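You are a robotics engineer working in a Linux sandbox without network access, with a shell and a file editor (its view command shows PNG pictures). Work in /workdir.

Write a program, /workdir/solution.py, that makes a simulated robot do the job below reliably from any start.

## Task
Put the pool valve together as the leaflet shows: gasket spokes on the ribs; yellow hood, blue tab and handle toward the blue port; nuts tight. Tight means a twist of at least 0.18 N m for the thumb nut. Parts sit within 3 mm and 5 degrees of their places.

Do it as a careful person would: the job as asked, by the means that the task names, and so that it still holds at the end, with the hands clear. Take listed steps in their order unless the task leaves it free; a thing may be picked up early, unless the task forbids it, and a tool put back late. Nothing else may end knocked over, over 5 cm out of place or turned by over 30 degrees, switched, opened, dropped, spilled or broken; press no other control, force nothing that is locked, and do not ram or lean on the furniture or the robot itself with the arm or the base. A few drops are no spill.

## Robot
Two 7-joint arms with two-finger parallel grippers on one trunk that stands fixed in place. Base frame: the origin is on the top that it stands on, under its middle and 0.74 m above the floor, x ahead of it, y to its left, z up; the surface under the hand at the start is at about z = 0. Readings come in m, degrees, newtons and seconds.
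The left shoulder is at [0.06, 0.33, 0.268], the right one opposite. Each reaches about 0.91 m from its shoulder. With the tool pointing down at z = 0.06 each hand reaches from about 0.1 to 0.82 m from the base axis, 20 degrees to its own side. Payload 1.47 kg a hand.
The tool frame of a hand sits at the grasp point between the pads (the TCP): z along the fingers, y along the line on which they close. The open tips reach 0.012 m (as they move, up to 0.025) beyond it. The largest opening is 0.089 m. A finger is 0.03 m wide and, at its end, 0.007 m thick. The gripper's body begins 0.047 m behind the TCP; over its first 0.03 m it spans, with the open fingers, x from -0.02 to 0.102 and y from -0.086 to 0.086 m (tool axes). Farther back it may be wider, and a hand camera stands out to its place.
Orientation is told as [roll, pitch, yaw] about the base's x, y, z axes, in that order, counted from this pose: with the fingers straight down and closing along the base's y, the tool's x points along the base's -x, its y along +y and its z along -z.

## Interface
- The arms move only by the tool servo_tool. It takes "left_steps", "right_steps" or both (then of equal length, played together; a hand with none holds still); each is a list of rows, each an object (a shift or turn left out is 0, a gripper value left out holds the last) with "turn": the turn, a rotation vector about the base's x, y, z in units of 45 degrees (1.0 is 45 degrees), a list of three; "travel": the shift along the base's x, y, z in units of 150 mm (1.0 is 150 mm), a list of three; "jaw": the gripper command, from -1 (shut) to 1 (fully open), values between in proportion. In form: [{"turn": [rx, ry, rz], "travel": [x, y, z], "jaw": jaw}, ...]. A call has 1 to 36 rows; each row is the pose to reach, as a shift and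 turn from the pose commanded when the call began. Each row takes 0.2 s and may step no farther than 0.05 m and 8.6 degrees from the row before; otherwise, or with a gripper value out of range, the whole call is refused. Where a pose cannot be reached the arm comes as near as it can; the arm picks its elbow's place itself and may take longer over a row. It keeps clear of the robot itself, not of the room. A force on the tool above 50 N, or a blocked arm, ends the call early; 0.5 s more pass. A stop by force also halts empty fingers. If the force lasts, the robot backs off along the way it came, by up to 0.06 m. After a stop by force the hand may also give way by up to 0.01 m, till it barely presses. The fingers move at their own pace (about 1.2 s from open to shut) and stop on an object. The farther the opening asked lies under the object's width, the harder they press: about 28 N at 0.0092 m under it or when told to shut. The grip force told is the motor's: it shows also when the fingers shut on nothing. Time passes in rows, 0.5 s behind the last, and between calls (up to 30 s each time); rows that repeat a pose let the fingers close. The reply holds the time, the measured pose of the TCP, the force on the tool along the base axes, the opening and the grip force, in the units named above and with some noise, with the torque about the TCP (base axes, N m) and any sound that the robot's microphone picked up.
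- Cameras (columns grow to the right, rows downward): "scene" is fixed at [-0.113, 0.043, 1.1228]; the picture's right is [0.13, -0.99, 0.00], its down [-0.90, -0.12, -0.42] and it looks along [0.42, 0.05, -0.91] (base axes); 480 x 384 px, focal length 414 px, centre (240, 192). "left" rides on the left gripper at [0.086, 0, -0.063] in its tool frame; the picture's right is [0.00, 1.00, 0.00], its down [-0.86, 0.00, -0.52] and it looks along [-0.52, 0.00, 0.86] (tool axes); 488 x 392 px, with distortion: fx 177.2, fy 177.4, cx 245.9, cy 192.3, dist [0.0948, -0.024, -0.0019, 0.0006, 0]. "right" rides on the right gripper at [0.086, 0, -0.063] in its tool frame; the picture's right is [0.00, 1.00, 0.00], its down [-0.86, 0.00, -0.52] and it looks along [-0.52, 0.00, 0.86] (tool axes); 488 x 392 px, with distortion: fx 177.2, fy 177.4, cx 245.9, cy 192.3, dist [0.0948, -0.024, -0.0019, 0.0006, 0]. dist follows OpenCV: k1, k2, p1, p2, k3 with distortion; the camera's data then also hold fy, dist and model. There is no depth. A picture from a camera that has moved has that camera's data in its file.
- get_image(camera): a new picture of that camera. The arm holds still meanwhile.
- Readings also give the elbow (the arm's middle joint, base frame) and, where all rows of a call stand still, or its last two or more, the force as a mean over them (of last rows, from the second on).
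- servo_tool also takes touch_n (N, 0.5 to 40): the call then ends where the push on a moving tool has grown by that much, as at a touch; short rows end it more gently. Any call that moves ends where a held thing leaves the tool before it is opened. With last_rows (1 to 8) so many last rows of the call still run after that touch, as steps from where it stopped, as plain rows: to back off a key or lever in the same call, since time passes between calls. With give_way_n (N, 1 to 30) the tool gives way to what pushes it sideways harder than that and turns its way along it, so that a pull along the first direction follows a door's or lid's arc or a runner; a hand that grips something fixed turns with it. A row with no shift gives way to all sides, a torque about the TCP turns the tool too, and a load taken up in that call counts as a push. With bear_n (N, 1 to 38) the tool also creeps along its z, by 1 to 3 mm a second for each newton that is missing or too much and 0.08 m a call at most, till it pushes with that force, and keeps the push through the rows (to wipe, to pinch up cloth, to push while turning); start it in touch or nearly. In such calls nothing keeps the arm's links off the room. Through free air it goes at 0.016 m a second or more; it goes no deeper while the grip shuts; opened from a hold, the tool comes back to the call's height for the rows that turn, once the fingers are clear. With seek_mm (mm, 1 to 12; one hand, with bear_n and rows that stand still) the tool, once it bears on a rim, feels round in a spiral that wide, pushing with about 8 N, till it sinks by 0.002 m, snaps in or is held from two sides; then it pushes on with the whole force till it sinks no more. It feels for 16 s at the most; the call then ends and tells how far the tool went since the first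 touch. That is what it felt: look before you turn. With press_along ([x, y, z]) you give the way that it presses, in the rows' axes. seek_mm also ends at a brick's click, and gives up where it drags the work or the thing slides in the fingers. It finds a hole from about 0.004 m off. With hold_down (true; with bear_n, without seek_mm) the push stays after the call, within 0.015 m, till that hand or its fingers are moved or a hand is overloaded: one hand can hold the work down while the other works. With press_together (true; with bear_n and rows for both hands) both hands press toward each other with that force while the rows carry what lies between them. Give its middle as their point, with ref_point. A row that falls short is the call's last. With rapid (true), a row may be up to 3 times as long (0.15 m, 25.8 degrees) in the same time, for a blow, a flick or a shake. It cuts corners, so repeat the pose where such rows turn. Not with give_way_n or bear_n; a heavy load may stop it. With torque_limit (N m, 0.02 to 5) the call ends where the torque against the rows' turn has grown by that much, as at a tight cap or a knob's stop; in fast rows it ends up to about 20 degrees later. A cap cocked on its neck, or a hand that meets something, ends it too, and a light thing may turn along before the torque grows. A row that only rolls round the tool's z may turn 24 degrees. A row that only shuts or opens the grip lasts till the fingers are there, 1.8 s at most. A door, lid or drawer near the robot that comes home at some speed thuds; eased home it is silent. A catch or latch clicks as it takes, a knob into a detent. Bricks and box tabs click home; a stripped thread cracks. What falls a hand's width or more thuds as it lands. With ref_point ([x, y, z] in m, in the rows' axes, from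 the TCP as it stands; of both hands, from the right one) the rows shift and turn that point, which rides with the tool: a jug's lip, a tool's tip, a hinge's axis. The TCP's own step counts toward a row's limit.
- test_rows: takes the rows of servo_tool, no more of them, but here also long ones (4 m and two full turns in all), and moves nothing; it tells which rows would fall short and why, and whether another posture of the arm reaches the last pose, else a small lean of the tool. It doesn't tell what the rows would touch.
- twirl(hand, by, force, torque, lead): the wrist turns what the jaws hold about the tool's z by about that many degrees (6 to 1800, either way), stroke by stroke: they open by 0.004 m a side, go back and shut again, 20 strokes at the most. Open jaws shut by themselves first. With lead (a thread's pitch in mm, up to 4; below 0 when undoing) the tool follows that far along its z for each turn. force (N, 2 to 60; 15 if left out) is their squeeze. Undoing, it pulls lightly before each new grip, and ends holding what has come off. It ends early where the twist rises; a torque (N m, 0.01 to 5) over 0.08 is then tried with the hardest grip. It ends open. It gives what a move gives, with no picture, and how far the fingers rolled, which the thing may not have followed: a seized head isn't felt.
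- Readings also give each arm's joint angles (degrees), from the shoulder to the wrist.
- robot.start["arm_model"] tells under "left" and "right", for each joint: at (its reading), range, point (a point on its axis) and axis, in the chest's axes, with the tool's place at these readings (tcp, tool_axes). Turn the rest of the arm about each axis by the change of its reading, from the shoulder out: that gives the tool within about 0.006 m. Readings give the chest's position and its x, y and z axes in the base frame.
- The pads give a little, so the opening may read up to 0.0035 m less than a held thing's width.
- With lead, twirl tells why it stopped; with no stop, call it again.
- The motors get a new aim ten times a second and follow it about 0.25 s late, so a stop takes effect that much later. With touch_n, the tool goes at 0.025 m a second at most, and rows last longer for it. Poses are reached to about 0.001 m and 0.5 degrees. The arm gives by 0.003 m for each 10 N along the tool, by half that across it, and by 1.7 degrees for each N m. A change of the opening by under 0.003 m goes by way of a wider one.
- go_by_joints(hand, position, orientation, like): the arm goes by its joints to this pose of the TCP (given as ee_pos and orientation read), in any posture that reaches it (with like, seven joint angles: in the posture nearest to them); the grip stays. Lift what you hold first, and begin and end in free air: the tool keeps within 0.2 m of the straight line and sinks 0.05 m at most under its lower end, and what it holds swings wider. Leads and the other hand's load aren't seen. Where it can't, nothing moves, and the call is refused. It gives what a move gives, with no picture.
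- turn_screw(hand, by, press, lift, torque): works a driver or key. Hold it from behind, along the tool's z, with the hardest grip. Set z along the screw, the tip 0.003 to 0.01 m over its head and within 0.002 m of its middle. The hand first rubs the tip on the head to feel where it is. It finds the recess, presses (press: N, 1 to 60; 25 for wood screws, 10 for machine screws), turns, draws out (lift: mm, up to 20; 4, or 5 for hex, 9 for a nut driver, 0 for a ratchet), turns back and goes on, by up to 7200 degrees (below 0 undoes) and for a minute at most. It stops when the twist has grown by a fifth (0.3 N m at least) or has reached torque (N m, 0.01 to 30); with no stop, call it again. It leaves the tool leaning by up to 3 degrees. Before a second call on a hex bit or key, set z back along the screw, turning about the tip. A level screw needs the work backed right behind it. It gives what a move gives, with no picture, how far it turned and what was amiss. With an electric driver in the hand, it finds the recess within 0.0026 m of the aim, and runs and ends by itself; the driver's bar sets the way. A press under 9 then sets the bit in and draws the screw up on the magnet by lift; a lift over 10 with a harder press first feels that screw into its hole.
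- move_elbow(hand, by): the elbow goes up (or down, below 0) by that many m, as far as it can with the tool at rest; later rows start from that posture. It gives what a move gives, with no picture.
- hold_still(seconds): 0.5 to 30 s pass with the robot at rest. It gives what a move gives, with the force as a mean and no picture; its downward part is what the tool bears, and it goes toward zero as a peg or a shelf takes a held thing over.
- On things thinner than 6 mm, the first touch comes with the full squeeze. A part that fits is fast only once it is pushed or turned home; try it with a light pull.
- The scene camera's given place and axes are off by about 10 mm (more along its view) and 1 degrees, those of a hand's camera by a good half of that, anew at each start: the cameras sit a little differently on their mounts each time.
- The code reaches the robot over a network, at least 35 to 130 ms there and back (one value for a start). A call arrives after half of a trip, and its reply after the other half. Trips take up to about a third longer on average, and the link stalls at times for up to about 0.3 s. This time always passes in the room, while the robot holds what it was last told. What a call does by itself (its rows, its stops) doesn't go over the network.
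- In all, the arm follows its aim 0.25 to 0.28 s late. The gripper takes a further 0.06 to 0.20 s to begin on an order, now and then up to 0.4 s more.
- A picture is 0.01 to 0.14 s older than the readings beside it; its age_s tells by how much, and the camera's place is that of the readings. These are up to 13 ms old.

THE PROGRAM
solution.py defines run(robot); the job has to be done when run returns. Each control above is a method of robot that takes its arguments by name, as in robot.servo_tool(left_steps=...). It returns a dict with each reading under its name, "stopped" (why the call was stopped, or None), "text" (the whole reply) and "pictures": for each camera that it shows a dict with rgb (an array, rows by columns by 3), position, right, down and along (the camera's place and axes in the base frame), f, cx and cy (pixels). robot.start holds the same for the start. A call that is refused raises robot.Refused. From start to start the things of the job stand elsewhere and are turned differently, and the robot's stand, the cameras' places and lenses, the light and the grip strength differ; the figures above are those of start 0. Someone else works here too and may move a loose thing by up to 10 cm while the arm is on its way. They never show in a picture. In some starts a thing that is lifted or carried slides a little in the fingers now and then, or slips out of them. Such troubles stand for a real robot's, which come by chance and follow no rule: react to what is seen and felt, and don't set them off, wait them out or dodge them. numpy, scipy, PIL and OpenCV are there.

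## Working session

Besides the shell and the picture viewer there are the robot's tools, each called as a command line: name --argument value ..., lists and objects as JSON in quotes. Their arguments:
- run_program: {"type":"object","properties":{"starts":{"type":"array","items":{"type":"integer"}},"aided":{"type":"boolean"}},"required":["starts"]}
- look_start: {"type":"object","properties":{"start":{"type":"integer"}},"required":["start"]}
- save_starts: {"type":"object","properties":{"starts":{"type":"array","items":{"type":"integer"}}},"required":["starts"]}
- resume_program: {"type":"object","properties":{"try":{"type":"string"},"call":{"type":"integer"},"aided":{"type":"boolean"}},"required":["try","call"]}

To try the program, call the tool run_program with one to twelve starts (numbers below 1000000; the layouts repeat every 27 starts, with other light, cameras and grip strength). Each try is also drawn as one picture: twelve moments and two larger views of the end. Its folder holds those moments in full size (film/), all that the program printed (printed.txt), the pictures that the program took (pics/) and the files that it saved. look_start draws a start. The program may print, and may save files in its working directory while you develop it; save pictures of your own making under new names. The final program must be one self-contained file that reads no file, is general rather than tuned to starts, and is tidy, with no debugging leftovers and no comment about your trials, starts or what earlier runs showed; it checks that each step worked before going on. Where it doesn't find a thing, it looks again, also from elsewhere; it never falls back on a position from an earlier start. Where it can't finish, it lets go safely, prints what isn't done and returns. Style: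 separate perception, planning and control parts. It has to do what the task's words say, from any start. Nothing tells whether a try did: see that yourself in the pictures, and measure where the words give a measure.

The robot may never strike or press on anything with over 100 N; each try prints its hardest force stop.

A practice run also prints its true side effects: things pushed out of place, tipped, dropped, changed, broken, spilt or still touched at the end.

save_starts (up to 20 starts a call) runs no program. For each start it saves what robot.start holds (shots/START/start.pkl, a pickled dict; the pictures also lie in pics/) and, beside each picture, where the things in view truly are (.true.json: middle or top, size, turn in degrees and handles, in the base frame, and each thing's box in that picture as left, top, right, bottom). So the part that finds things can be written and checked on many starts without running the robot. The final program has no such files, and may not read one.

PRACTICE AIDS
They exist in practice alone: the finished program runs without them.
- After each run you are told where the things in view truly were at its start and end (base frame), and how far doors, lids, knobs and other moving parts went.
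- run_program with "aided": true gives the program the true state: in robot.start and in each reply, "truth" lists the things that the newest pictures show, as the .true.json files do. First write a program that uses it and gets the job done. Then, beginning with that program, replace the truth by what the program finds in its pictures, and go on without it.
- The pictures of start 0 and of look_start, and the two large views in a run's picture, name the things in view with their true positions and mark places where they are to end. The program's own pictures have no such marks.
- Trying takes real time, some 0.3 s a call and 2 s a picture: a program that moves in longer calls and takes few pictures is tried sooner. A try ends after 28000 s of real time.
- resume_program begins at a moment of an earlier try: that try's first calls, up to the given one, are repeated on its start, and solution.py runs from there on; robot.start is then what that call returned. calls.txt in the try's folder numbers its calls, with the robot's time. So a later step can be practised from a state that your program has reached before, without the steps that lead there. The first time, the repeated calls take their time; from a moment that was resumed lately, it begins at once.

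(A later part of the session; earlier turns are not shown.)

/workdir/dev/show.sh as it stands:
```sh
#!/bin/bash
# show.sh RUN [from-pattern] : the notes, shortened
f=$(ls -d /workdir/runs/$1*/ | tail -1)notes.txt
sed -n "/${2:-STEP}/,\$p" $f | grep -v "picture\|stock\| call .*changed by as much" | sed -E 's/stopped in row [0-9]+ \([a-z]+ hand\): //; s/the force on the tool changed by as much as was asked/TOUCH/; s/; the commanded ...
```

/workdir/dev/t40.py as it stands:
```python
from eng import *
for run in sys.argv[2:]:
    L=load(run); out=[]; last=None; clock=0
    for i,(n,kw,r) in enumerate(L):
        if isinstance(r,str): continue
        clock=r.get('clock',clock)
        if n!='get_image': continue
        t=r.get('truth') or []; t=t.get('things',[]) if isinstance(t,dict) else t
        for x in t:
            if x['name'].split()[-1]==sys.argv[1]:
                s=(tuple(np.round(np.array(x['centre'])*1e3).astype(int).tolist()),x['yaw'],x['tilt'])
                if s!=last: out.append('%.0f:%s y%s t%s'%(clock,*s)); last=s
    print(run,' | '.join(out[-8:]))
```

```bash
cd /workdir; W=220 dev/show.sh 026_start58 "STEP 9" "settled\|before\|loose\|regard\|insert" | head -90; grep -h "gripped\|wrench" runs/026*/notes.txt | cut -c1-150
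```

```text
 827.0 STEP 9 handle after call 408 
 831.0 travel left (366.5 586.9 300.0 y40.0 t175.0) [0.0018 0.3244] [-18. -21. -18. 126. -7. 69. 6.] [-40. -19. -0. 126. 0. 69. 0.] 
 834.2 travel right (290.0 250.0 194.9 y90.2 t180.0) [0.0012 0.3363] [48. 35. 29. 77. -17. 72. -12.] [68. 32. -0. 78. -0. 70. -22.] 
 841.0 squared (289.7 250.1 154.8 y90.0 t179.9) 0.008 [-0.85 -0.03 0.24] [-0.01 0.02 -0.02] 
 843.6 choose handle (489.3 173.6 12.6 y108.4 t89.4) to_other_hand 5.244 left (475.3 269.1 29.7 y108.4 t179.4) | err [-1. 0.3 -0.6] true y108 t90
 849.2 travel right (451.4 -247.0 300.0 y12.0 t175.0) [0.003 0.1414] [8. -20. 4. 126. 2. 69. -2.] [12. -19. -0. 126. -0. 69. -0.] 
 856.7 travel left (474.5 269.0 109.6 y-171.6 t179.4) [0.0018 0.286 ] [19. 1. -10. 138. 0. 41. -163.] [8. 1. -0. 138. -0. 41. -163.] 
 866.6 travel left (474.6 269.0 99.6 y108.4 t179.4) [0.0019 0.1487] [10. 2. -1. 138. 0. 39. 117.] [8. -3. 0. 136. -0. 46. 117.] 
 867.7 track handle 1.016 (490.5 172.7 12.3 y108.6 t89.7) 2 | err [0. -0.6 -0.6] true y108 t90
 877.0 at grip [0.8388 0.2824 -0.4748] 
 878.4 clasp handle 0.0177 0.0172 [-0.29 -0.02 0.2 ] 
 884.0 travel left (466.3 -80.1 153.7 y24.7 t135.0) [0.001 0.291] [15. 15. 34. 125. 90. 6. -17.] [45. 12. 2. 125. 94. 12. -17.] 
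 885.1 final handle (377.4 -107.0 142.2 y19.8 t44.4) | err [-0.4 14.1 1.2] true y30 t46
 891.2 travel right (403.1 -171.0 213.3 y-160.2 t135.6) [0.0034 0.3132] [-6. -4. 8. 130. 42. 79. 146.] [3. -5. -1. 131. 41. 79. 147.] 
 893.6 final handle (383.9 -118.4 127.6 y26.1 t44.0) | err [4.3 8.5 -7.7] true y30 t46
 900.8 at grip [-0.463 -0.4206 -0.0798] 
 902.2 clasp handle 0.025 0.0252 [-0.71 -0.08 1.3 ] 
 909.7 travel left (366.5 586.9 300.0 y40.0 t175.0) [0.0022 0.1351] [-36. -20. -3. 126. -1. 69. 1.] [-40. -19. -0. 126. 0. 69. 0.] 
 917.2 travel right (290.0 254.8 211.4 y90.1 t179.8) [0.0013 0.2155] [42. 38. 40. 74. -25. 76. -8.] [69. 33. -0. 75. -0. 73. -21.] 
 918.3 final handle (289.5 259.2 189.8 y-89.9 t3.5) | err [-0.4 2.2 -4.9] true y-90 t8
 925.3 final handle (290.1 250.5 142.2 y-89.7 t0.1) | err [-0.6 2.2 -4.7] true y-90 t5
 932.1 call 462 servo_tool it sank and bears again, or is held from two sides [] 
 937.4 INSPECT handle 0.7963 (289.7 255.5 129.3 y-90.1 t3.5) [6. 3.49] 1 | err [-0.4 3.5 -3.4] true y-90 t7
 940.6 travel right (290.0 250.0 200.0 y-0.0 t180.0) [0.0019 0.2236] [52. 34. 23. 78. -13. 71. 76.] [68. 32. -0. 78. -0. 70. 68.] 
 941.7 INSPECT handle 0.9988 (290.0 251.2 134.8 y-90.1 t7.7) [7.86 7.76] 2 | err [-0.1 -0.2 -1.3] true y-90 t7
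 941.7 SETBACK the handle does not sit right 
 941.7 choose handle (290.0 251.2 134.8 y-90.1 t7.7) to_seat 0.4383 right (289.7 251.2 164.0 y89.9 t172.3) | err [-0.1 -0.2 -1.3] true y-90 t7
 943.1 travel right (288.9 240.5 243.3 y9.8 t172.3) [0.0013 0.2223] [46. 24. 27. 88. -10. 63. 64.] [67. 22. 0. 87. 3. 63. 56.] 
 947.2 travel right (289.0 241.8 233.4 y89.9 t172.3) [0.0023 0.1819] [35. 28. 41. 88. -18. 64. -11.] [67. 23. 0. 88. 3. 62. -24.] 
 948.3 track handle 1.048 (289.8 251.5 135.1 y-90.0 t7.9) 2 | err [-0.2 0.2 -1.1] true y-90 t7
 956.1 at grip [-0.4474 0.023 0.5307] 
 957.5 clasp handle 0.0255 0.0252 [0.03 0.39 -0.01] 
 962.7 travel right (289.9 254.1 211.5 y90.3 t179.7) [0.0014 0.2268] [44. 37. 37. 74. -22. 75. -10.] [69. 32. -0. 75. -0. 72. -22.] 
 963.8 final handle (290.6 251.1 181.2 y-89.6 t0.5) | err [-0.1 0.8 -0.6] true y-90 t0
 971.5 final handle (291.1 250.4 150.2 y-90.1 t0.2) | err [0. 1.1 -0.7] true y-90 t1
 980.1 call 494 servo_tool it sank and bears again, or is held from two sides [] 
 984.9 INSPECT handle 1.027 (288.6 251.5 127.7 y-90.2 t1.0) [2.18 1.05] 1 | err [-0.5 2.3 0. ] true y-90 t0
 984.9 STEP 10 pin after call 499 
 984.9 choose pin (364.0 -34.5 17.6 y61.3 t90.7) to_seat 8.524 right (343.5 -23.2 40.1 y-28.7 t162.7) | err [0.9 -0.3 -0.5] true y-120 t90
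 987.9 travel right (322.6 -11.8 116.5 y51.7 t162.7) [0.0015 0.2853] [26. -1. 31. 139. -25. 43. 24.] [58. -11. 1. 132. -20. 60. 18.] 
 991.9 travel right (325.2 -13.2 107.0 y-28.7 t162.7) [0.0011 0.4524] [26. 0. 31. 140. -26. 42. 106.] [56. 0. 0. 140. -26. 42. 106.] 
 993.0 track pin 0.7578 (363.8 -33.7 17.9 y60.0 t90.9) 2 | err [0.5 0.4 -0.2] true y-120 t90
 999.8 at grip [-1.2 0.32 0.55] 
1001.0 clasp pin 0.0153 0.016 [-0.04 -0.06 -0.01] 
1005.7 travel right (215.0 238.4 184.0 y-8.8 t145.6) [0.03 1.24] [36. 8. 39. 123. -42. 23. 114.] [77. 6. -2. 123. -29. 20. 105.] 
1005.7 SETBACK the right arm did not get to its pose 
1006.6 travel right (215.0 238.4 184.0 y-8.8 t145.6) [0.03 1.32] [37. 9. 39. 123. -42. 23. 115.] [78. 10. -4. 125. -37. 14. 112.] 
1006.6 SETBACK the right arm did not get to its pose 
1007.5 travel right (215.0 238.4 184.0 y-8.8 t145.6) [0.03 1.39] [37. 9. 39. 123. -42. 23. 115.] [78. 10. -4. 125. -37. 14. 112.] 
1007.5 SETBACK the right arm did not get to its pose 
1008.3 travel right (215.0 238.4 184.0 y-8.8 t145.6) [0.03 1.39] [37. 9. 39. 123. -42. 23. 115.] [78. 10. -4. 125. -37. 14. 112.] 
1008.3 SETBACK the right arm did not get to its pose 
1009.2 travel right (215.0 238.4 184.0 y-8.8 t145.6) [0.03 1.39] [37. 9. 39. 123. -42. 23. 115.] [78. 10. -4. 125. -37. 14. 112.] 
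1009.2 SETBACK the right arm did not get to its pose 
1010.1 travel right (215.0 238.4 184.0 y-8.8 t145.6) [0.03 1.39] [37. 9. 39. 123. -42. 23. 115.] [78. 10. -4. 125. -37. 14. 112.] 
1010.1 SETBACK the right arm did not get to its pose 
1011.0 travel right (215.0 238.4 184.0 y-8.8 t145.6) [0.03 1.39] [37. 9. 39. 123. -42. 23. 115.] [78. 10. -4. 125. -37. 14. 112.] 
1011.0 SETBACK the right arm did not get to its pose 
1011.8 travel right (215.0 238.4 184.0 y-8.8 t145.6) [0.03 1.39] [37. 9. 39. 123. -42. 23. 115.] [78. 10. -4. 125. -37. 14. 112.] 
1011.8 SETBACK the right arm did not get to its pose 
1012.7 travel right (215.0 238.4 184.0 y-8.8 t145.6) [0.03 1.39] [37. 9. 39. 123. -42. 23. 115.] [78. 10. -4. 125. -37. 14. 112.] 
1012.7 SETBACK the right arm did not get to its pose 
1013.6 travel right (215.0 238.4 184.0 y-8.8 t145.6) [0.03 1.39] [37. 9. 39. 123. -42. 23. 115.] [78. 10. -4. 125. -37. 14. 112.] 
1013.6 SETBACK the right arm did not get to its pose 
1014.5 travel right (215.0 238.4 184.0 y-8.8 t145.6) [0.03 1.39] [37. 9. 39. 123. -42. 23. 115.] [78. 10. -4. 125. -37. 14. 112.] 
1014.5 SETBACK the right arm did not get to its pose 
1015.3 travel right (215.0 238.4 184.0 y-8.8 t145.6) [0.03 1.39] [37. 9. 39. 123. -42. 23. 115.] [78. 10. -4. 125. -37. 14. 112.] 
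1015.3 SETBACK the right arm did not get to its pose 
1016.2 travel right (215.0 238.4 184.0 y-8.8 t145.6) [0.03 1.39] [37. 9. 39. 123. -42. 23. 115.] [78. 10. -4. 125. -37. 14. 112.] 
1016.2 SETBACK the right arm did not get to its pose 
1017.1 travel right (215.0 238.4 184.0 y-8.8 t145.6) [0.03 1.39] [37. 9. 39. 123. -42. 23. 115.] [78. 10. -4. 125. -37. 14. 112.] 
1017.1 SETBACK the right arm did not get to its pose 
1018.0 travel right (215.0 238.4 184.0 y-8.8 t145.6) [0.03 1.32] [37. 9. 39. 123. -42. 23. 115.] [78. 10. -4. 125. -37. 14. 112.] 
1018.0 SETBACK the right arm did not get to its pose 
1021.3 travel right (493.7 -88.3 88.6 y60.0 t162.4) [0.0033 0.2326] [3. 11. 24. 135. 15. 21. -47.] [26. -3. -0. 128. 15. 41. -44.] 
1022.4 final pin (507.0 -69.5 64.3 y149.5 t89.8) | err [-0.1 0.2 -1.6] true y-31 t89
1031.2 END real 1520 cpu 47.37 
 411.4   gripped (392.9 -153.0 122.7 y109.8 t180.0) 0.0241 [-0.01 -0.03  0.02] [ 0.03 -0.18  0.02] 
 414.0   wrench 0.31 (392.9 -152.9 122.7 y98.3 t179.9) 0.0241 [-0.01 -0.06 -0.14] [-2.4 -0.8  0.1] stopped in row 6 (right hand): the torque grew by t
 523.2   gripped (287.3 -47.2 124.6 y150.0 t179.7) 0.0251 [ 0.03 -0.02  0.  ] [0.05 0.35 0.43] 
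 526.0   wrench 0.31 (287.4 -47.3 124.6 y138.3 t179.7) 0.0251 [-0.01  0.   -0.02] [-0.6  0.4  0.1] stopped in row 6 (right hand): the torque grew by t
 648.7   gripped (392.8 -47.0 123.7 y-169.0 t179.6) 0.0246 [ 0.05 -0.03  0.03] [-0.04 -0.15  0.25] 
 651.1   wrench 0.31 (392.8 -46.9 123.7 y178.6 t179.6) 0.0246 [ 0.06 -0.03  0.11] [0.3 1.  0.2] stopped in row 6 (right hand): the torque grew by the 
 768.8   gripped (287.1 -153.0 124.4 y133.2 t179.8) 0.0257 [ 0.02  0.06 -0.02] [ 0.03  0.02 -0.01] 
 774.4   wrench 0.31 (286.9 -153.0 124.2 y85.7 t179.9) 0.0242 [ 0.    0.   -0.14] [0.4 0.  0.7] stopped in row 18 (right hand): the torque grew by the
 445.6   gripped (343.1 97.1 122.9 y-139.8 t180.0) 0.0245 [ 0.    0.01 -0.03] [-0.27  0.46  0.66] 
 449.2   wrench 0.31 (343.2 97.1 122.9 y-158.1 t179.9) 0.0241 [ 0.11  0.08 -0.19] [ 1.6  0.2 -0.1] stopped in row 8 (left hand): the torque grew by th
 565.3   gripped (237.5 204.0 123.7 y58.1 t179.7) 0.0243 [ 0.    0.   -0.03] [-0.02  0.03 -0.11] 
 568.4   wrench 0.31 (237.5 203.7 123.7 y44.2 t179.8) 0.0237 [ 0.15  0.14 -0.07] [ 0.7 -1.1 -0.2] stopped in row 7 (left hand): the torque grew by the
 734.0   gripped (343.0 203.1 122.9 y-123.5 t179.6) 0.0242 [-0.03  0.01  0.06] [ 0.35 -0.38 -0.03] 
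 735.8   wrench 0.31 (342.8 203.0 122.9 y-131.0 t179.3) 0.0242 [ 0.02 -0.01  0.03] [ 0.  -0.4  0. ] stopped in row 5 (left hand): the torque grew by t
 402.4   gripped (342.8 197.1 123.8 y-124.3 t179.7) 0.0245 [-0.03 -0.01 -0.07] [-0.55  0.38  0.02] 
 406.2   wrench 0.31 (343.0 197.2 123.6 y-142.7 t179.7) 0.024 [-0.08 -0.03 -0.06] [-0.9  1.3  2.6] stopped in row 8 (left hand): the torque grew by th
 546.1   gripped (237.2 303.1 123.6 y26.5 t179.8) 0.0254 [0.09 0.06 0.02] [-0.08  0.26 -0.23] 
 551.2   wrench 0.31 (236.9 303.1 123.4 y-14.0 t179.8) 0.0239 [-0.02 -0.02 -0.12] [ 0.9 -0.9  0.1] stopped in row 16 (right hand): the torque grew by 
 670.1   gripped (342.8 302.5 123.8 y57.5 t179.6) 0.0239 [-0.04  0.01 -0.01] [ 0.18 -0.53 -0.16] 
 672.8   wrench 0.31 (342.9 302.9 123.8 y46.0 t179.7) 0.0239 [ 0.01 -0.01 -0.12] [-0.6 -0.4  0.7] stopped in row 6 (left hand): the torque grew by the
 816.3   gripped (237.4 197.3 123.2 y53.4 t179.7) 0.0262 [ 0.03  0.04 -0.01] [-1.6   1.    0.29] 
 821.7   wrench 0.31 (237.7 197.1 123.4 y7.0 t179.7) 0.024 [-0.04  0.08 -0.13] [ 0.4 -0.6  0.8] stopped in row 18 (left hand): the torque grew by the 
 363.7   gripped (343.2 -302.3 123.7 y77.6 t179.9) 0.0236 [-0.02  0.   -0.02] [-0.09 -0.05 -0.03] 
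 366.7   wrench 0.31 (343.3 -302.3 123.7 y64.3 t179.9) 0.0236 [ 0.05  0.   -0.19] [-0.2  0.2  0. ] stopped in row 7 (right hand): the torque grew by t
 482.0   gripped (236.2 -196.9 123.6 y149.2 t179.6) 0.0245 [-0.06  0.01  0.08] [-0.76 -0.99  0.3 ] 
 483.5   wrench 0.31 (236.3 -196.8 123.6 y143.2 t179.6) 0.0245 [ 0.06 -0.1  -0.04] [-0.2 -1.1  0.9] stopped in row 4 (right hand): the torque grew by 
 589.4   gripped (343.0 -197.5 123.4 y-75.8 t179.7) 0.0248 [-0.03 -0.03 -0.04] [ 0.98  0.06 -0.03] 
 593.1   wrench 0.31 (343.0 -197.3 123.3 y-96.6 t179.8) 0.024 [-0.1  -0.09 -0.04] [-0.7  0.   1.3] stopped in row 9 (right hand): the torque grew by t
 739.3   gripped (237.1 -303.2 122.8 y-91.7 t179.9) 0.0259 [ 0.    0.17 -0.05] [-0.17  0.11 -0.17] 
 744.7   wrench 0.31 (237.2 -302.9 122.6 y-138.2 t179.8) 0.024 [-0.11  0.04  0.07] [-0.1  1.6  0. ] stopped in row 18 (right hand): the torque grew by
```

```bash
cd /workdir; W=200 dev/show.sh 026_start58 "STEP 6" "settled\|before\|loose\|regard\|insert\|stroke " | awk '$1<470 || ($1>672 && $1<760)'; cd dev; OPENBLAS_NUM_THREADS=1 python3 t40.py leaflet 026_start58; cat t23.py
```

```text
 411.6 STEP 6 nut after call 231 
 411.6 choose nut (321.7 -187.3 0.1 y-0.0 t1.1) to_seat 1.69 left (322.6 -189.9 31.3 y-59.9 t173.6) | err [1.5 0.7 -0.4] true y40 t0
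 420.2 travel left (326.0 -198.1 110.8 y20.1 t173.6) [0.0008 0.1555] [69. 35. -8. 87. 4. 65. 81.] [63. 35. -0. 87. -0. 65. 84.] 
 424.4 travel left (325.6 -197.1 100.8 y-59.9 t173.6) [0.0022 0.1666] [57. 36. 8. 87. -6. 64. 7.] [63. 35. -0. 88. -0. 63. 4.] 
 425.5 track nut 0.7691 (320.3 -187.9 -0.4 y5.6 t0.9) 2 | err [0.2 -0.1 -0.9] true y40 t0
 431.8 at grip [1.21 0.84 -0.41] 
 433.2 clasp nut 0.0257 0.0252 [-0.22 0.08 0.31] 
 436.5 travel left (239.9 302.1 168.9 y-14.8 t173.0) [0.5 45.28] [56. 30. 10. 77. -5. 81. 6.] [9. -55. 0. 151. -1. 92. -5.] 
 436.5 SETBACK the left arm did not get to its pose 
 437.5 travel left (238.4 305.7 168.9 y60.2 t173.0) [0.51 120.17] [56. 30. 10. 77. -5. 81. 6.] [1. -58. -1. 146. 5. 96. 61.] 
 437.5 SETBACK the left arm did not get to its pose 
 438.4 travel left (236.9 299.7 168.9 y-89.8 t173.0) [0.5 29.84] [56. 30. 10. 77. -5. 81. 6.] [17. -63. 1. 161. -6. 85. -72.] 
 438.4 SETBACK the left arm did not get to its pose 
 439.3 travel left (236.0 306.0 168.9 y105.2 t173.0) [0.51 165.17] [56. 30. 10. 77. -5. 81. 6.] [0. -65. -1. 149. 6. 94. 106.] 
 439.3 SETBACK the left arm did not get to its pose 
 440.2 travel left (239.9 302.1 168.9 y-14.8 t173.0) [0.5 45.18] [56. 30. 10. 77. -5. 81. 6.] [9. -55. 0. 151. -0. 92. -5.] 
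 440.2 SETBACK the left arm did not get to its pose 
 441.2 travel left (236.9 299.7 168.9 y-89.8 t173.0) [0.5 29.84] [56. 30. 10. 77. -5. 81. 6.] [17. -63. 1. 161. -6. 85. -72.] 
 441.2 SETBACK the left arm did not get to its pose 
 442.1 travel left (238.4 305.7 168.9 y60.2 t173.0) [0.51 120.17] [56. 30. 10. 77. -5. 81. 6.] [1. -58. -1. 146. 5. 96. 61.] 
 442.1 SETBACK the left arm did not get to its pose 
 443.1 travel left (239.9 302.1 168.9 y-14.8 t173.0) [0.5 45.18] [56. 30. 10. 77. -5. 81. 6.] [9. -55. 0. 151. -0. 92. -5.] 
 443.1 SETBACK the left arm did not get to its pose 
 446.5 travel left (235.3 300.1 168.9 y-119.8 t173.0) [0.0036 0.2176] [34. -71. -14. 172. -21. 79. -86.] [17. -69. 1. 167. -6. 81. -101.] 
 447.6 final nut (238.1 304.6 141.1 y-59.8 t0.4) | err [0.1 0.5 -0.4] true y-18 t1
 458.2 strokes right 10.97 (236.8 302.9 123.0 y132.0 t180.0) 208 
 463.9 travel left (366.5 586.9 300.0 y40.0 t175.0) [0.0013 0.2414] [-14. -21. -22. 126. -9. 69. 7.] [-40. -19. -0. 126. 0. 69. 0.] 
 467.9 travel right (236.8 302.9 163.0 y28.0 t180.0) [0.003 0.1414] [61. 44. 21. 67. -15. 72. 54.] [74. 41. 0. 66. -0. 73. 46.] 
 672.8 call 342 servo_tool the torque grew by the amount asked [] 
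 672.8 wrench 0.31 (342.9 302.9 123.8 y46.0 t179.7) 0.0239 [0.01 -0.01 -0.12] [-0.6 -0.4 0.7] the torque grew by the amount asked 
 678.2 INSPECT nut 1.045 (344.4 304.3 94.9 y-89.8 t0.4) [2.52 0.23] 1 | err [1.3 1.2 2.4] true y24 t0
 678.2 STEP 8 nut after call 347 
 678.2 choose nut (290.7 -268.3 -0.9 y-0.0 t0.2) to_seat 1.264 left (290.6 -268.3 28.6 y-70.0 t179.8) | err [0.7 -1.3 -1.4] true y-41 t0
 683.9 travel left (290.3 -268.4 108.6 y-125.0 t179.8) [0.18 41.5 ] [36. 27. 20. 100. -11. 55. -22.] [69. 40. -0. 80. -0. 60. -56.] 
 684.9 travel left (290.3 -268.4 98.6 y-70.0 t179.8) [0.18 13.3 ] [36. 27. 20. 100. -11. 55. -22.] [69. 41. -0. 80. -0. 59. -1.] 
 684.9 SETBACK the left arm did not get to its pose 
 687.3 choose nut (290.7 -268.3 -0.9 y-0.0 t0.2) to_seat 1.174 left (290.6 -268.3 28.6 y10.0 t179.8) | err [0.7 -1.3 -1.4] true y-41 t0
 687.3 SETBACK the left arm has no clear way 
 687.3 choose nut (290.7 -268.3 -0.9 y-0.0 t0.2) to_seat 1.647 right (293.5 -267.3 30.2 y20.0 t173.2) | err [0.7 -1.3 -1.4] true y-41 t0
 691.0 call 352 servo_tool the force on the tool passed its limit at 52 N (the readings are from after the stop) (hand on the other arm) [] 
 691.0 travel left (366.5 586.9 300.0 y40.0 t175.0) [0.69 123.44] [34. 16. 22. 84. -10. 82. -26.] [-40. -20. -0. 123. 0. 72. 0.] the force on the tool passed its limit at 52 N (the readings are from a
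 695.3 travel left (366.5 586.9 300.0 y40.0 t175.0) [0.01 1.08] [-17. -22. -20. 127. -7. 69. 7.] [-40. -19. -0. 126. 0. 69. 0.] 
 697.3 travel right (301.2 -264.4 99.7 y20.0 t173.2) [0.02 4.35] [23. -22. -6. 158. -5. 54. 3.] [16. -27. 0. 164. -1. 49. -4.] 
 697.3 SETBACK the right arm did not get to its pose 
 700.0 choose nut (290.7 -268.3 -0.9 y-0.0 t0.2) to_seat 1.776 right (292.1 -271.0 30.2 y-60.0 t173.1) | err [0.7 -1.3 -1.4] true y-41 t0
 704.9 travel right (296.7 -279.5 109.6 y-115.2 t173.1) [0.0017 0.4181] [-4. -36. 12. 168. 18. 51. 109.] [8. -35. -1. 169. 8. 49. 117.] 
 708.4 travel right (296.1 -278.4 99.7 y-60.0 t173.1) [0.0016 0.129 ] [8. -34. 0. 170. 9. 47. 61.] [9. -34. -1. 170. 8. 47. 62.] 
 709.5 track nut 0.8156 (290.6 -267.0 0.2 y-11.4 t0.5) 2 | err [0.5 0.1 -0.3] true y-41 t0
 717.9 at grip [0.16 -0.59 -1.01] 
 719.4 clasp nut 0.024 0.0252 [0.09 -0.09 0.31] 
 724.2 travel right (240.5 195.9 167.8 y-15.0 t173.3) [0.001 0.3173] [43. 22. 29. 101. -4. 59. 88.] [68. 20. 0. 101. 8. 60. 80.] 
 725.3 final nut (236.9 198.1 137.7 y45.2 t0.8) | err [0. 0.1 -0.8] true y8 t1
 736.0 strokes left 4.658 (237.1 196.8 123.0 y116.0 t180.0) 304 
 739.9 travel right (451.4 -247.0 300.0 y12.0 t175.0) [0.0011 0.2377] [9. -20. 3. 126. 1. 68. -1.] [12. -19. -0. 126. -0. 69. -0.] 
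 743.1 travel left (237.1 196.8 163.0 y-36.0 t180.0) [0.0017 0.1 ] [26. -51. 11. 167. 10. 64. -7.] [37. -53. -0. 165. 0. 68. 1.] 
 746.1 trimmed (237.1 196.8 123.4 y116.0 t180.0) 304 
026_start58 6:(606, 254, 133) y-84.0 t0 | 885:(622, 260, 133) y-81.0 t0
from eng import *
run,a,b=sys.argv[1],float(sys.argv[2]),float(sys.argv[3]); L=load(run)
for i,(n,kw,r) in enumerate(L):
    if isinstance(r,str) or not a<=r.get('clock',-1)<=b: continue
    side='left' if 'left_steps' in kw or kw.get('hand')=='left' or kw.get('camera')=='left' else 'right' if 'right_steps' in kw or kw.get('hand')=='right' or kw.get('camera')=='right' else None
    rows=kw.get(f'{side}_steps',[])
    s='%d %.1f %s %s n=%d '%(i,r['clock'],n[:5],side,len(rows))
    if rows: s+='last %s jaw %.2f '%(np.round(np.array(rows[-1]['travel'])*150,1),rows[-1]['jaw'])
    if side and side+'_ee_pos' in r: s+='pos %s gap %.1f F %s'%(np.round(np.array(r[side+'_ee_pos'])*1e3,1),r[side+'_finger_gap']*1e3,r[side+'_contact_force'])
    t=r.get('truth') or []; t=t.get('things',[]) if isinstance(t,dict) else t
    if n=='get_image': s+=str([(x['name'].split()[-1],x['centre'],x['yaw'],x['tilt']) for x in t if x['name'].split()[-1] in sys.argv[4:]])
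    print(s,{k:v for k,v in kw.items() if 'steps' not in k and k not in('hand','camera')} or '',(r.get('stopped') or '')[:40])
```

```bash
cd /workdir; W=200 dev/show.sh 026_start46 "STEP 7" "settled\|before\|loose\|regard\|insert\|stroke " | head -120;  W=200 dev/show.sh 026_start34 "STEP" "settled\|before\|loose\|regard\|insert\|stroke " | awk '$1>255 && $1<310'
```

```text
 577.7 STEP 7 nut after call 305 
 577.7 choose nut (433.7 -291.6 0.3 y-0.0 t0.5) to_seat 0.4863 right (433.7 -291.9 29.8 y-0.0 t179.5) | err [-0.3 0.3 -0.2] true y-9 t0
 582.7 travel left (366.4 587.1 300.0 y40.0 t175.0) [0.0019 0.3457] [3. -25. -35. 126. -16. 71. 14.] [-40. -19. -0. 126. 0. 69. -0.] 
 585.7 travel right (433.7 -292.6 109.8 y80.0 t179.5) [0.0009 0.3386] [-14. -7. 19. 146. 4. 41. -78.] [6. -7. -0. 146. 1. 41. -75.] 
 589.6 travel right (433.7 -292.5 99.8 y-0.0 t179.5) [0.0014 0.1573] [-18. -6. 24. 147. 5. 39. 2.] [6. -5. -0. 147. 1. 39. 5.] 
 590.6 track nut 0.771 (433.1 -292.2 -0.7 y-5.8 t1.2) 2 | err [-0.8 -0.2 -1.2] true y-9 t0
 598.1 at grip [-0.3743 0.1763 0.3915] 
 599.5 clasp nut 0.0256 0.0252 [0.25 -0.06 0.04] 
 601.1 SETBACK the nut slipped out of the fingers 
 606.4 travel right (445.9 -308.2 165.4 y-54.2 t170.0) [0.0006 0.1404] [-30. -18. 36. 145. 3. 45. 58.] [6. -14. 1. 144. -12. 46. 69.] 
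 611.3 travel right (442.4 -273.5 165.4 y65.8 t170.0) [0.0005 0.3243] [-6. -15. 10. 144. 15. 46. -72.] [5. -14. -1. 144. 12. 46. -69.] 
 612.4 find nut [0.4341 -0.2919 0.0664] 0.6055 (426.4 -301.4 12.6 y-59.2 t89.8) | err [1.1 0.2 0.6] true y-57 t90
 612.4 choose nut (426.4 -301.4 12.6 y-59.2 t89.8) to_seat 5.798 right (401.7 -316.1 30.0 y30.8 t135.2) | err [1.1 0.2 0.6] true y-57 t90
 619.0 travel right (353.3 -344.9 86.8 y-52.1 t135.2) [0.0014 0.2834] [34. -39. -99. 181. -64. -7. 48.] [-12. -28. -2. 177. 96. 29. -53.] 
 627.7 travel right (359.4 -341.3 79.7 y30.8 t135.2) [0.0023 0.4166] [42. -53. -110. 171. -107. 6. 4.] [-4. -39. -9. 179. 79. 24. -113.] 
 628.7 track nut 0.6275 (425.4 -301.5 12.6 y-56.7 t91.2) 2 | err [0.3 -0.2 0.4] true y-57 t90
 636.2 at grip [-0.3913 0.7102 -0.3919] 
 637.6 clasp nut 0.0239 0.0252 [0.03 0.02 -0.21] 
 643.6 travel right (357.9 194.6 166.7 y-30.2 t135.5) [0.01 3.9 ] [175. -81. -91. 85. -38. 74. 101.] [42. 38. 4. 82. 41. 78. 61.] 
 643.6 SETBACK the right arm did not get to its pose 
 645.6 travel right (331.1 191.0 166.7 y-135.2 t135.5) [0.06 105.06] [176. -73. -93. 84. -30. 74. 100.] [63. 5. -2. 126. -63. 12. -106.] 
 645.6 SETBACK the right arm did not get to its pose 
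 647.4 travel right (351.7 188.4 166.7 y-60.2 t135.5) [0.0007 0.1685] [164. -65. -99. 112. -34. 38. 129.] [45. 21. 4. 109. 57. 50. 70.] 
 648.4 final nut (342.7 203.1 137.4 y-150.0 t2.7) | err [-0.1 -0.2 -0.1] true y-128 t1
 660.9 strokes left 4.194 (343.1 203.1 123.0 y132.0 t180.0) 312 
 666.9 travel right (458.3 -364.9 300.0 y-5.0 t175.0) [0.0005 0.2413] [-5. -20. -0. 126. 0. 68. 0.] [-5. -19. 0. 126. 0. 69. 0.] 
 669.8 travel left (343.1 203.1 163.0 y-24.0 t180.0) [0.0011 0.1414] [34. -27. -10. 154. -6. 54. 5.] [24. -27. -0. 154. -0. 53. 0.] 
 675.1 trimmed (343.1 203.1 123.4 y132.0 t180.0) 312 
 730.6 call 380 servo_tool the torque grew by the amount asked [] 
 734.0 gripped (343.0 203.1 122.9 y-123.5 t179.6) 0.0242 [-0.03 0.01 0.06] [0.35 -0.38 -0.03] 
 735.8 call 383 servo_tool the torque grew by the amount asked [] 
 735.8 wrench 0.31 (342.8 203.0 122.9 y-131.0 t179.3) 0.0242 [0.02 -0.01 0.03] [0. -0.4 0. ] the torque grew by the amount asked 
 741.0 INSPECT nut 0.8992 (342.1 201.9 94.7 y-90.0 t0.4) [2.22 0.22] 1 | err [-0.9 -1.2 2.2] true y-150 t0
 741.0 STEP 8 nut after call 388 
 741.0 SETBACK there is no way to take the nut as it seems to lie 
 745.8 travel left (132.3 15.3 148.5 y-125.4 t170.0) [0.0025 0.2211] [68. -17. 13. 147. -4. 56. -43.] [81. -19. 1. 145. -8. 61. -40.] 
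 749.9 travel left (237.6 33.1 148.5 y-35.4 t170.0) [0.0015 0.4198] [48. -10. 8. 140. 6. 60. 18.] [57. -10. -0. 141. 4. 59. 19.] 
 751.2 find nut [0.176 0.0768 0.0123] 0.4754 (177.5 77.2 -0.3 y0.2 t1.8) | err [1.2 0.3 -3.8] true y106 t90
 755.1 travel left (168.8 65.4 87.2 y-125.1 t170.0) [0.0015 0.5432] [65. -16. 8. 159. -8. 44. -47.] [72. -26. 1. 155. -9. 57. -47.] 
 761.7 travel left (166.3 69.7 87.4 y34.9 t170.0) [0.0017 0.3467] [35. -26. 43. 163. 12. 41. 100.] [73. -29. 1. 158. -11. 55. 115.] 
 762.7 track nut 0.6063 (167.8 73.8 12.3 y109.1 t91.4) 2 | err [-0.2 -0.4 0.1] true y106 t90
 769.2 travel left (287.2 130.1 225.4 y-98.0 t170.0) [0.0004 0.5564] [38. -38. -2. 152. 9. 62. -66.] [37. -38. -1. 152. 9. 62. -66.] 
 774.1 travel left (308.7 157.6 225.4 y22.0 t170.0) [0.001 0.4556] [6. -44. 30. 151. 14. 63. 46.] [39. -38. 1. 152. -9. 62. 66.] 
 775.2 find nut [0.29 0.15 -0. ] 0.4676 (173.5 84.6 5.9 y35.8 t49.5) | err [1.2 2.3 -0.6] true y106 t90
 781.4 travel left (168.9 67.4 90.4 y-124.9 t170.0) [0.0024 0.2874] [56. -19. 17. 159. -4. 45. -50.] [72. -26. 1. 155. -9. 58. -47.] 
 788.1 travel left (166.4 71.7 90.6 y35.1 t170.0) [0.0024 0.1407] [25. -32. 54. 162. 23. 44. 91.] [73. -30. 1. 158. -11. 56. 115.] 
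 789.1 track nut 0.6057 (167.5 74.7 11.9 y104.5 t90.4) 2 | err [-0.3 -0.2 -0.2] true y106 t90
 795.5 travel left (171.2 78.2 148.5 y-112.4 t170.0) [0.0014 0.2465] [58. -28. 13. 155. -1. 59. -43.] [70. -27. 1. 155. -7. 59. -37.] 
 801.4 travel left (184.3 130.8 164.9 y47.6 t155.0) [0.0029 0.3915] [25. -51. 50. 159. 14. 68. 101.] [74. -33. 3. 158. -20. 71. 133.] 
 802.5 find nut [0.2 0.148 0. ] 0.4694 (179.1 77.3 -0.0 y0.1 t0.3) | err [3.1 0.4 -3.5] true y106 t90
 809.9 travel left (170.8 65.4 87.5 y-124.7 t170.0) [0.0029 0.4654] [58. -18. 15. 159. -5. 44. -50.] [72. -25. 1. 154. -9. 57. -47.] 
 816.5 travel left (168.3 69.7 87.7 y35.3 t170.0) [0.0041 0.3708] [25. -30. 54. 162. 22. 42. 93.] [73. -29. 1. 158. -11. 55. 115.] 
 817.5 track nut 0.5891 (167.4 75.0 11.8 y103.4 t90.5) 2 | err [-0.3 -0. -0.3] true y106 t90
 825.0 travel left (366.4 587.1 300.0 y40.0 t175.0) [0.0004 0.3565] [-38. -20. -1. 126. -1. 68. 1.] [-40. -19. -0. 126. 0. 69. -0.] 
 827.6 travel right (275.5 -79.0 148.5 y0.7 t170.0) [0.001 0.1973] [17. -17. 28. 145. 17. 59. 32.] [46. -15. -1. 145. 8. 57. 40.] 
 832.5 travel right (161.4 -15.1 148.5 y120.7 t170.0) [0.0007 0.3209] [43. -18. 32. 145. 2. 57. -48.] [76. -15. 1. 145. -8. 57. -40.] 
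 833.6 find nut [0.2 -0.08 0. ] 0.4671 (178.0 77.4 0.8 y6.4 t1.1) | err [2. 0.6 -2.7] true y106 t90
 838.2 travel right (458.3 -364.9 300.0 y-5.0 t175.0) [0.0012 0.2378] [-3. -19. -2. 126. -1. 69. 1.] [-5. -19. 0. 126. 0. 69. 0.] 
 843.4 travel left (169.6 65.6 88.3 y-124.9 t170.0) [0.0015 0.4561] [31. -23. 44. 159. 11. 45. -61.] [72. -26. 1. 154. -9. 58. -47.] 
 849.9 travel left (167.1 70.0 88.6 y35.1 t170.0) [0.0005 0.4513] [5. -59. 75. 158. 54. 63. 68.] [73. -30. 1. 158. -11. 55. 115.] 
 851.0 track nut 0.5882 (178.6 78.1 -0.1 y3.6 t0.7) 2 | err [2.7 1. -3.6] true y106 t90
 858.3 travel left (451.8 127.9 165.4 y-85.0 t170.0) [0.0003 0.2411] [31. -4. -7. 134. 12. 46. -69.] [24. -4. -0. 134. 12. 46. -69.] 
 863.2 travel left (466.5 159.6 165.4 y35.0 t170.0) [0.0015 0.3172] [24. -4. 2. 134. -12. 46. 69.] [26. -4. 0. 134. -12. 46. 69.] 
 864.2 find nut [0.45 0.148 0. ] 0.04136 (367.1 84.1 5.6 y-122.4 t50.4) | err [18.6 -9.4 -90. ] true y-45 t0
 867.1 travel left (273.9 360.5 148.5 y-11.8 t170.0) [0.0017 0.3142] [20. -43. -24. 162. -19. 69. -1.] [-6. -40. 0. 163. -3. 66. -16.] 
 870.6 travel left (250.3 432.3 148.5 y48.2 t170.0) [0.0018 0.3012] [-4. -44. -27. 162. -16. 68. 33.] [-31. -40. -0. 163. 3. 66. 16.] 
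 871.7 find nut [0.2 0.376 0. ] 0 (256.0 500.0 0.0 y0.0 t0.0) | err [19. 297. -92.5] true y112 t0
 873.9 travel left (366.4 587.1 300.0 y40.0 t175.0) [0.0013 0.2883] [4. -25. -36. 125. -16. 71. 14.] [-40. -19. -0. 126. 0. 69. -0.] 
 876.1 travel right (467.9 -89.3 165.4 y-27.3 t170.0) [0.0025 0.1562] [10. 2. 24. 127. -13. 47. 70.] [34. 2. -0. 127. -12. 47. 69.] 
 881.0 travel right (449.1 -59.9 165.4 y92.7 t170.0) [0.0032 0.4268] [7. 2. 25. 127. 11. 47. -69.] [31. 2. 0. 127. 12. 47. -69.] 
 882.1 find nut [0.45 -0.08 0. ] 0 (274.0 -220.0 0.0 y0.0 t0.0) | err [98. -297. -3.5] true y106 t90
 886.2 travel right (270.4 -335.1 148.5 y-21.1 t170.0) [0.0001 0.4611] [-21. -42. 16. 163. 14. 69. 5.] [-4. -41. -0. 164. 3. 67. 16.] 
 889.8 travel right (258.7 -260.6 148.5 y38.9 t170.0) [0.0009 0.3857] [2. -44. 20. 164. 11. 68. -28.] [22. -41. 0. 164. -3. 67. -16.] 
 890.8 find nut [0.2 -0.308 0. ] 0.2885 (388.9 -478.5 0.1 y-0.5 t27.9) | err [45.8 -579.5 -93.4] true y-45 t0
 894.4 travel right (392.6 -468.3 86.6 y75.1 t170.0) [0.0018 0.4953] [-17. -6. -2. 150. -17. 37. -80.] [-20. -6. 1. 151. -17. 36. -80.] 
 895.4 track nut 0.002792 (379.6 -485.0 0.2 y-0.3 t44.7) 1 | err [36.6 -588. -94.7] true y-45 t0
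 898.4 travel right (458.3 -364.9 300.0 y-5.0 t175.0) [0.0007 0.2519] [-19. -20. 12. 126. 4. 69. -4.] [-5. -19. 0. 126. 0. 69. 0.] 
 901.6 travel left (462.0 359.9 165.4 y-53.3 t170.0) [0.0017 0.2297] [37. -16. -45. 141. -3. 45. -58.] [-7. -11. -1. 141. 12. 46. -69.] 
 906.5 travel left (458.0 394.5 165.4 y66.7 t170.0) [0.0007 0.3649] [14. -12. -19. 141. -17. 47. 73.] [-6. -11. 1. 141. -12. 46. 69.] 
 907.5 find nut [0.45 0.376 0. ] 0 (270.0 460.0 0.0 y0.0 t0.0) | err [33. 257. -92.5] true y112 t0
 910.6 travel left (366.4 587.1 300.0 y40.0 t175.0) [0.0014 0.2236] [10. -27. -41. 125. -20. 72. 17.] [-40. -19. -0. 126. 0. 69. -0.] 
 912.8 travel right (461.0 -324.9 165.4 y-56.8 t170.0) [0.0015 0.2749] [-24. -13. 28. 142. -4. 45. 63.] [4. -11. 1. 142. -12. 46. 69.] 
 917.7 travel right (459.1 -290.0 165.4 y63.2 t170.0) [0.0007 0.2449] [-5. -12. 7. 141. 14. 46. -71.] [3. -12. -1. 142. 12. 46. -69.] 
 918.8 find nut [0.45 -0.308 0. ] 0.2456 (262.4 -340.0 -0.0 y0.1 t0.5) | err [86.3 -417. -3.5] true y106 t90
 923.1 travel right (274.6 -347.9 87.5 y-32.8 t170.0) [0.0012 0.233 ] [-24. -32. 18. 169. 17. 53. 12.] [-8. -31. -1. 169. 5. 51. 21.] 
 926.7 travel right (275.3 -333.4 87.5 y27.2 t170.0) [0.0012 0.3871] [-11. -33. 17. 170. 6. 51. -30.] [2. -31. 1. 169. -5. 51. -21.] 
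 927.7 track nut 0.2411 (153.5 -475.9 0.6 y0.2 t27.2) 1 | err [-22.6 -556.8 -3.8] true y106 t90
 931.8 travel right (458.3 -364.9 300.0 y-5.0 t175.0) [0.0012 0.2157] [-22. -20. 14. 126. 6. 69. -5.] [-5. -19. 0. 126. 0. 69. 0.] 
 933.7 travel left (220.1 605.0 165.4 y2.9 t170.0) [0.0032 0.2849] [-4. -54. -58. 154. -42. 62. -27.] [-63. -29. -1. 157. 11. 49. -69.] 
 939.8 travel left (189.0 620.9 165.4 y122.9 t170.0) [0.0019 0.2514] [-75. -31. 14. 157. -2. 48. 61.] [-63. -29. 1. 157. -11. 49. 69.] 
 940.9 find nut [0.2 0.604 0. ] 0 (260.0 496.0 0.0 y0.0 t0.0) | err [23. 293. -92.5] true y112 t0
 945.6 travel left (468.3 595.5 165.4 y-24.9 t170.0) [0.0019 0.2417] [-44. 5. 8. 124. 11. 47. -68.] [-36. 4. 0. 124. 12. 47. -69.] 
 950.5 travel left (448.2 624.1 165.4 y95.1 t170.0) [0.0007 0.19 ] [-35. 4. 1. 124. -12. 47. 69.] [-34. 4. -0. 124. -12. 47. 69.] 
 951.6 find nut [0.45 0.604 0. ] 0 
 957.8 travel left (296.5 130.0 225.4 y-97.0 t170.0) [0.0006 0.145 ] [18. -37. 14. 150. 20. 64. -76.] [36. -36. -1. 151. 9. 61. -67.] 
 962.8 travel left (317.5 157.9 225.4 y23.0 t170.0) [0.0013 0.0191] [-13. -51. 44. 149. 28. 67. 34.] [38. -36. 1. 151. -9. 61. 67.] 
 963.8 find nut [0.2989 0.15 0.0528] 0.5044 (173.2 84.1 5.9 y34.8 t49.4) | err [0.9 1.8 -0.6] true y106 t90
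 970.2 travel left (168.5 66.8 90.4 y-125.0 t170.0) [0.0019 0.2643] [57. -18. 17. 159. -4. 44. -50.] [72. -26. 1. 155. -9. 58. -47.] 
 976.7 travel left (166.0 71.1 90.6 y35.0 t170.0) [0.0037 0.351 ] [24. -33. 55. 162. 25. 45. 90.] [73. -30. 1. 158. -11. 56. 115.] 
 977.8 track nut 0.6003 (167.7 74.5 12.0 y106.3 t91.5) 2 | err [-0.1 -0.2 -0.2] true y106 t90
 977.8 SETBACK there is no way to take the nut as it seems to lie 
 988.1 travel left (132.1 15.1 148.5 y-125.4 t170.0) [0.0018 0.1066] [78. -17. 4. 147. -7. 58. -40.] [81. -19. 1. 145. -8. 61. -40.] 
 992.2 travel left (237.4 32.9 148.5 y-35.4 t170.0) [0.0019 0.414 ] [58. -10. -1. 140. 4. 59. 19.] [57. -10. -0. 141. 4. 59. 19.] 
 993.3 find nut [0.1758 0.0766 0.0121] 0.3933 (177.9 76.9 0.4 y3.8 t0.8) | err [1.8 0. -3.1] true y106 t90
 997.5 travel left (169.4 65.1 87.9 y-125.0 t170.0) [0.0014 0.4222] [73. -17. -1. 159. -12. 44. -44.] [72. -25. 1. 154. -9. 58. -47.] 
1004.2 travel left (166.9 69.4 88.1 y35.0 t170.0) [0.0018 0.3234] [43. -24. 33. 163. 6. 41. 104.] [73. -29. 1. 158. -11. 55. 115.] 
1005.3 track nut 0.5774 (167.3 75.0 11.7 y104.6 t90.9) 2 | err [-0.4 0.2 -0.4] true y106 t90
1011.4 travel left (287.2 130.1 225.4 y-98.0 t170.0) [0.0015 0.3498] [66. -43. -27. 152. -11. 62. -49.] [37. -38. -1. 152. 9. 62. -66.] 
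1017.1 travel left (308.7 157.6 225.4 y22.0 t170.0) [0.002 0.4181] [36. -37. 4. 151. -8. 62. 65.] [39. -38. 1. 152. -9. 62. 66.] 
1018.2 find nut [0.29 0.15 -0. ] 0.3878 (173.4 84.6 5.8 y32.7 t49.8) | err [0.9 2.1 -0.7] true y106 t90
1023.5 travel left (168.5 67.1 90.3 y-125.0 t170.0) [0.0034 0.3538] [77. -17. -5. 159. -13. 45. -42.] [72. -26. 1. 155. -9. 58. -47.] 
1029.8 travel left (166.0 71.5 90.5 y35.0 t170.0) [0.0038 0.2525] [48. -24. 28. 163. 3. 42. 107.] [73. -30. 1. 158. -11. 55. 115.] 
1030.9 track nut 0.5832 (178.8 77.9 -0.6 y0.3 t1.0) 2 | err [2.7 0.8 -4.1] true y106 t90
1037.3 travel left (171.2 78.2 148.5 y-112.4 t170.0) [0.0012 0.3591] [76. -27. -5. 155. -10. 60. -35.] [70. -27. 1. 155. -7. 59. -37.] 
1043.2 travel left (184.3 130.8 164.9 y47.6 t155.0) [0.0012 0.3103] [43. -40. 33. 159. -2. 67. 116.] [74. -33. 3. 158. -20. 71. 133.] 
1044.3 find nut [0.2 0.148 0. ] 0.3665 (167.7 73.4 12.8 y110.0 t90.9) | err [-0.3 -0.7 0.6] true y106 t90
1052.6 travel left (167.2 64.4 91.6 y-125.5 t170.0) [0.0015 0.0759] [57. -18. 17. 159. -4. 45. -50.] [72. -24. 1. 156. -9. 54. -46.] 
1059.2 travel left (164.8 68.8 91.9 y34.5 t170.0) [0.002 0.3184] [25. -33. 54. 162. 24. 45. 90.] [73. -30. 1. 158. -11. 56. 115.] 
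1060.2 track nut 0.569 (178.6 78.1 -0.2 y-2.5 t0.4) 2 | err [2.6 1.1 -3.7] true y106 t90
1068.3 travel left (366.4 587.1 300.0 y40.0 t175.0) [0.0009 0.1351] [-39. -19. -1. 126. -0. 69. 0.] [-40. -19. -0. 126. 0. 69. -0.] 
 259.1 INSPECT spring 1.067 (340.6 -99.0 83.1 y14.9 t0.6) [1.6 0.37] 1 | err [-0.3 0. -0.9] true y-27 t0
 259.1 STEP 4 cover after call 151 
 259.1 choose cover (275.2 -351.0 -0.1 y91.8 t0.1) to_seat 1.837 left (275.2 -351.0 35.3 y-98.2 t179.9) | err [-0. 0.1 -0.9] true y92 t0
 262.1 travel right (430.9 -479.8 300.0 y-22.0 t175.0) [0.0013 0.5405] [-13. -20. -8. 126. -2. 69. 2.] [-22. -19. -0. 126. -0. 69. 0.] 
 266.8 travel left (275.3 -350.9 115.3 y-43.2 t179.9) [0.0031 0.2223] [76. 67. -11. 32. 10. 82. 26.] [72. 65. 0. 35. 0. 80. 29.] 
 270.2 travel left (275.3 -351.0 105.3 y-98.2 t179.9) [0.0035 0.2948] [74. 62. -3. 41. 3. 77. -26.] [72. 64. 0. 37. 0. 78. -26.] 
 271.3 track cover 0.969 (275.6 -351.3 -0.5 y91.7 t0.1) 2 | err [0.3 -0.2 -1.2] true y92 t0
 279.3 at grip [-0.83 0.15 -1.24] 
 281.1 clasp cover 0.0511 0.052 [-0.08 0.24 0.05] 
 283.8 travel left (339.9 -100.3 215.4 y79.7 t179.8) [0.27 178.21] [73. 69. -2. 25. 2. 86. -26.] [57. 9. -0. 108. -0. 63. 137.] 
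 283.8 SETBACK the left arm did not get to its pose 
 284.8 travel left (339.9 -100.3 215.4 y79.7 t179.8) [0.27 178.21] [73. 68. -2. 26. 2. 87. -26.] [57. 9. -0. 108. -0. 63. 137.] 
 284.8 SETBACK the left arm did not get to its pose 
 285.8 travel left (339.9 -100.3 215.4 y79.7 t179.8) [0.26 178.21] [73. 67. -2. 24. 2. 89. -26.] [57. 9. -0. 108. -0. 63. 137.] 
 285.8 SETBACK the left arm did not get to its pose 
 286.7 travel left (339.9 -100.3 215.4 y79.7 t179.8) [0.26 178.21] [73. 67. -2. 23. 1. 90. -26.] [57. 9. -0. 108. -0. 63. 137.] 
 286.7 SETBACK the left arm did not get to its pose 
 287.5 travel left (339.9 -100.3 215.4 y79.7 t179.8) [0.26 178.21] [73. 66. -2. 23. 1. 90. -26.] [57. 9. -0. 108. -0. 63. 137.] 
 287.5 SETBACK the left arm did not get to its pose 
 293.9 travel left (339.9 -100.3 215.4 y79.7 t179.8) [0.0003 0.1792] [87. 10. -32. 108. 6. 63. 132.] [57. 9. -0. 108. -0. 63. 137.] 
 295.0 final cover (339.9 -100.3 180.6 y-90.0 t0.4) | err [-0.1 -0.6 -1.2] true y-90 t0
 308.8 INSPECT cover 0.9907 (340.2 -100.0 83.9 y-90.2 t0.2) [1.16 0.27] 1 | err [0.3 -0.1 -1.9] true y-90 t0
 308.8 STEP 5 nut after call 183 
 308.8 choose nut (575.2 -354.0 0.2 y0.0 t0.4) to_seat 0.4052 right (575.2 -354.2 29.7 y-0.0 t179.6) | err [-0.8 0.9 -0.3] true y-152 t0
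```

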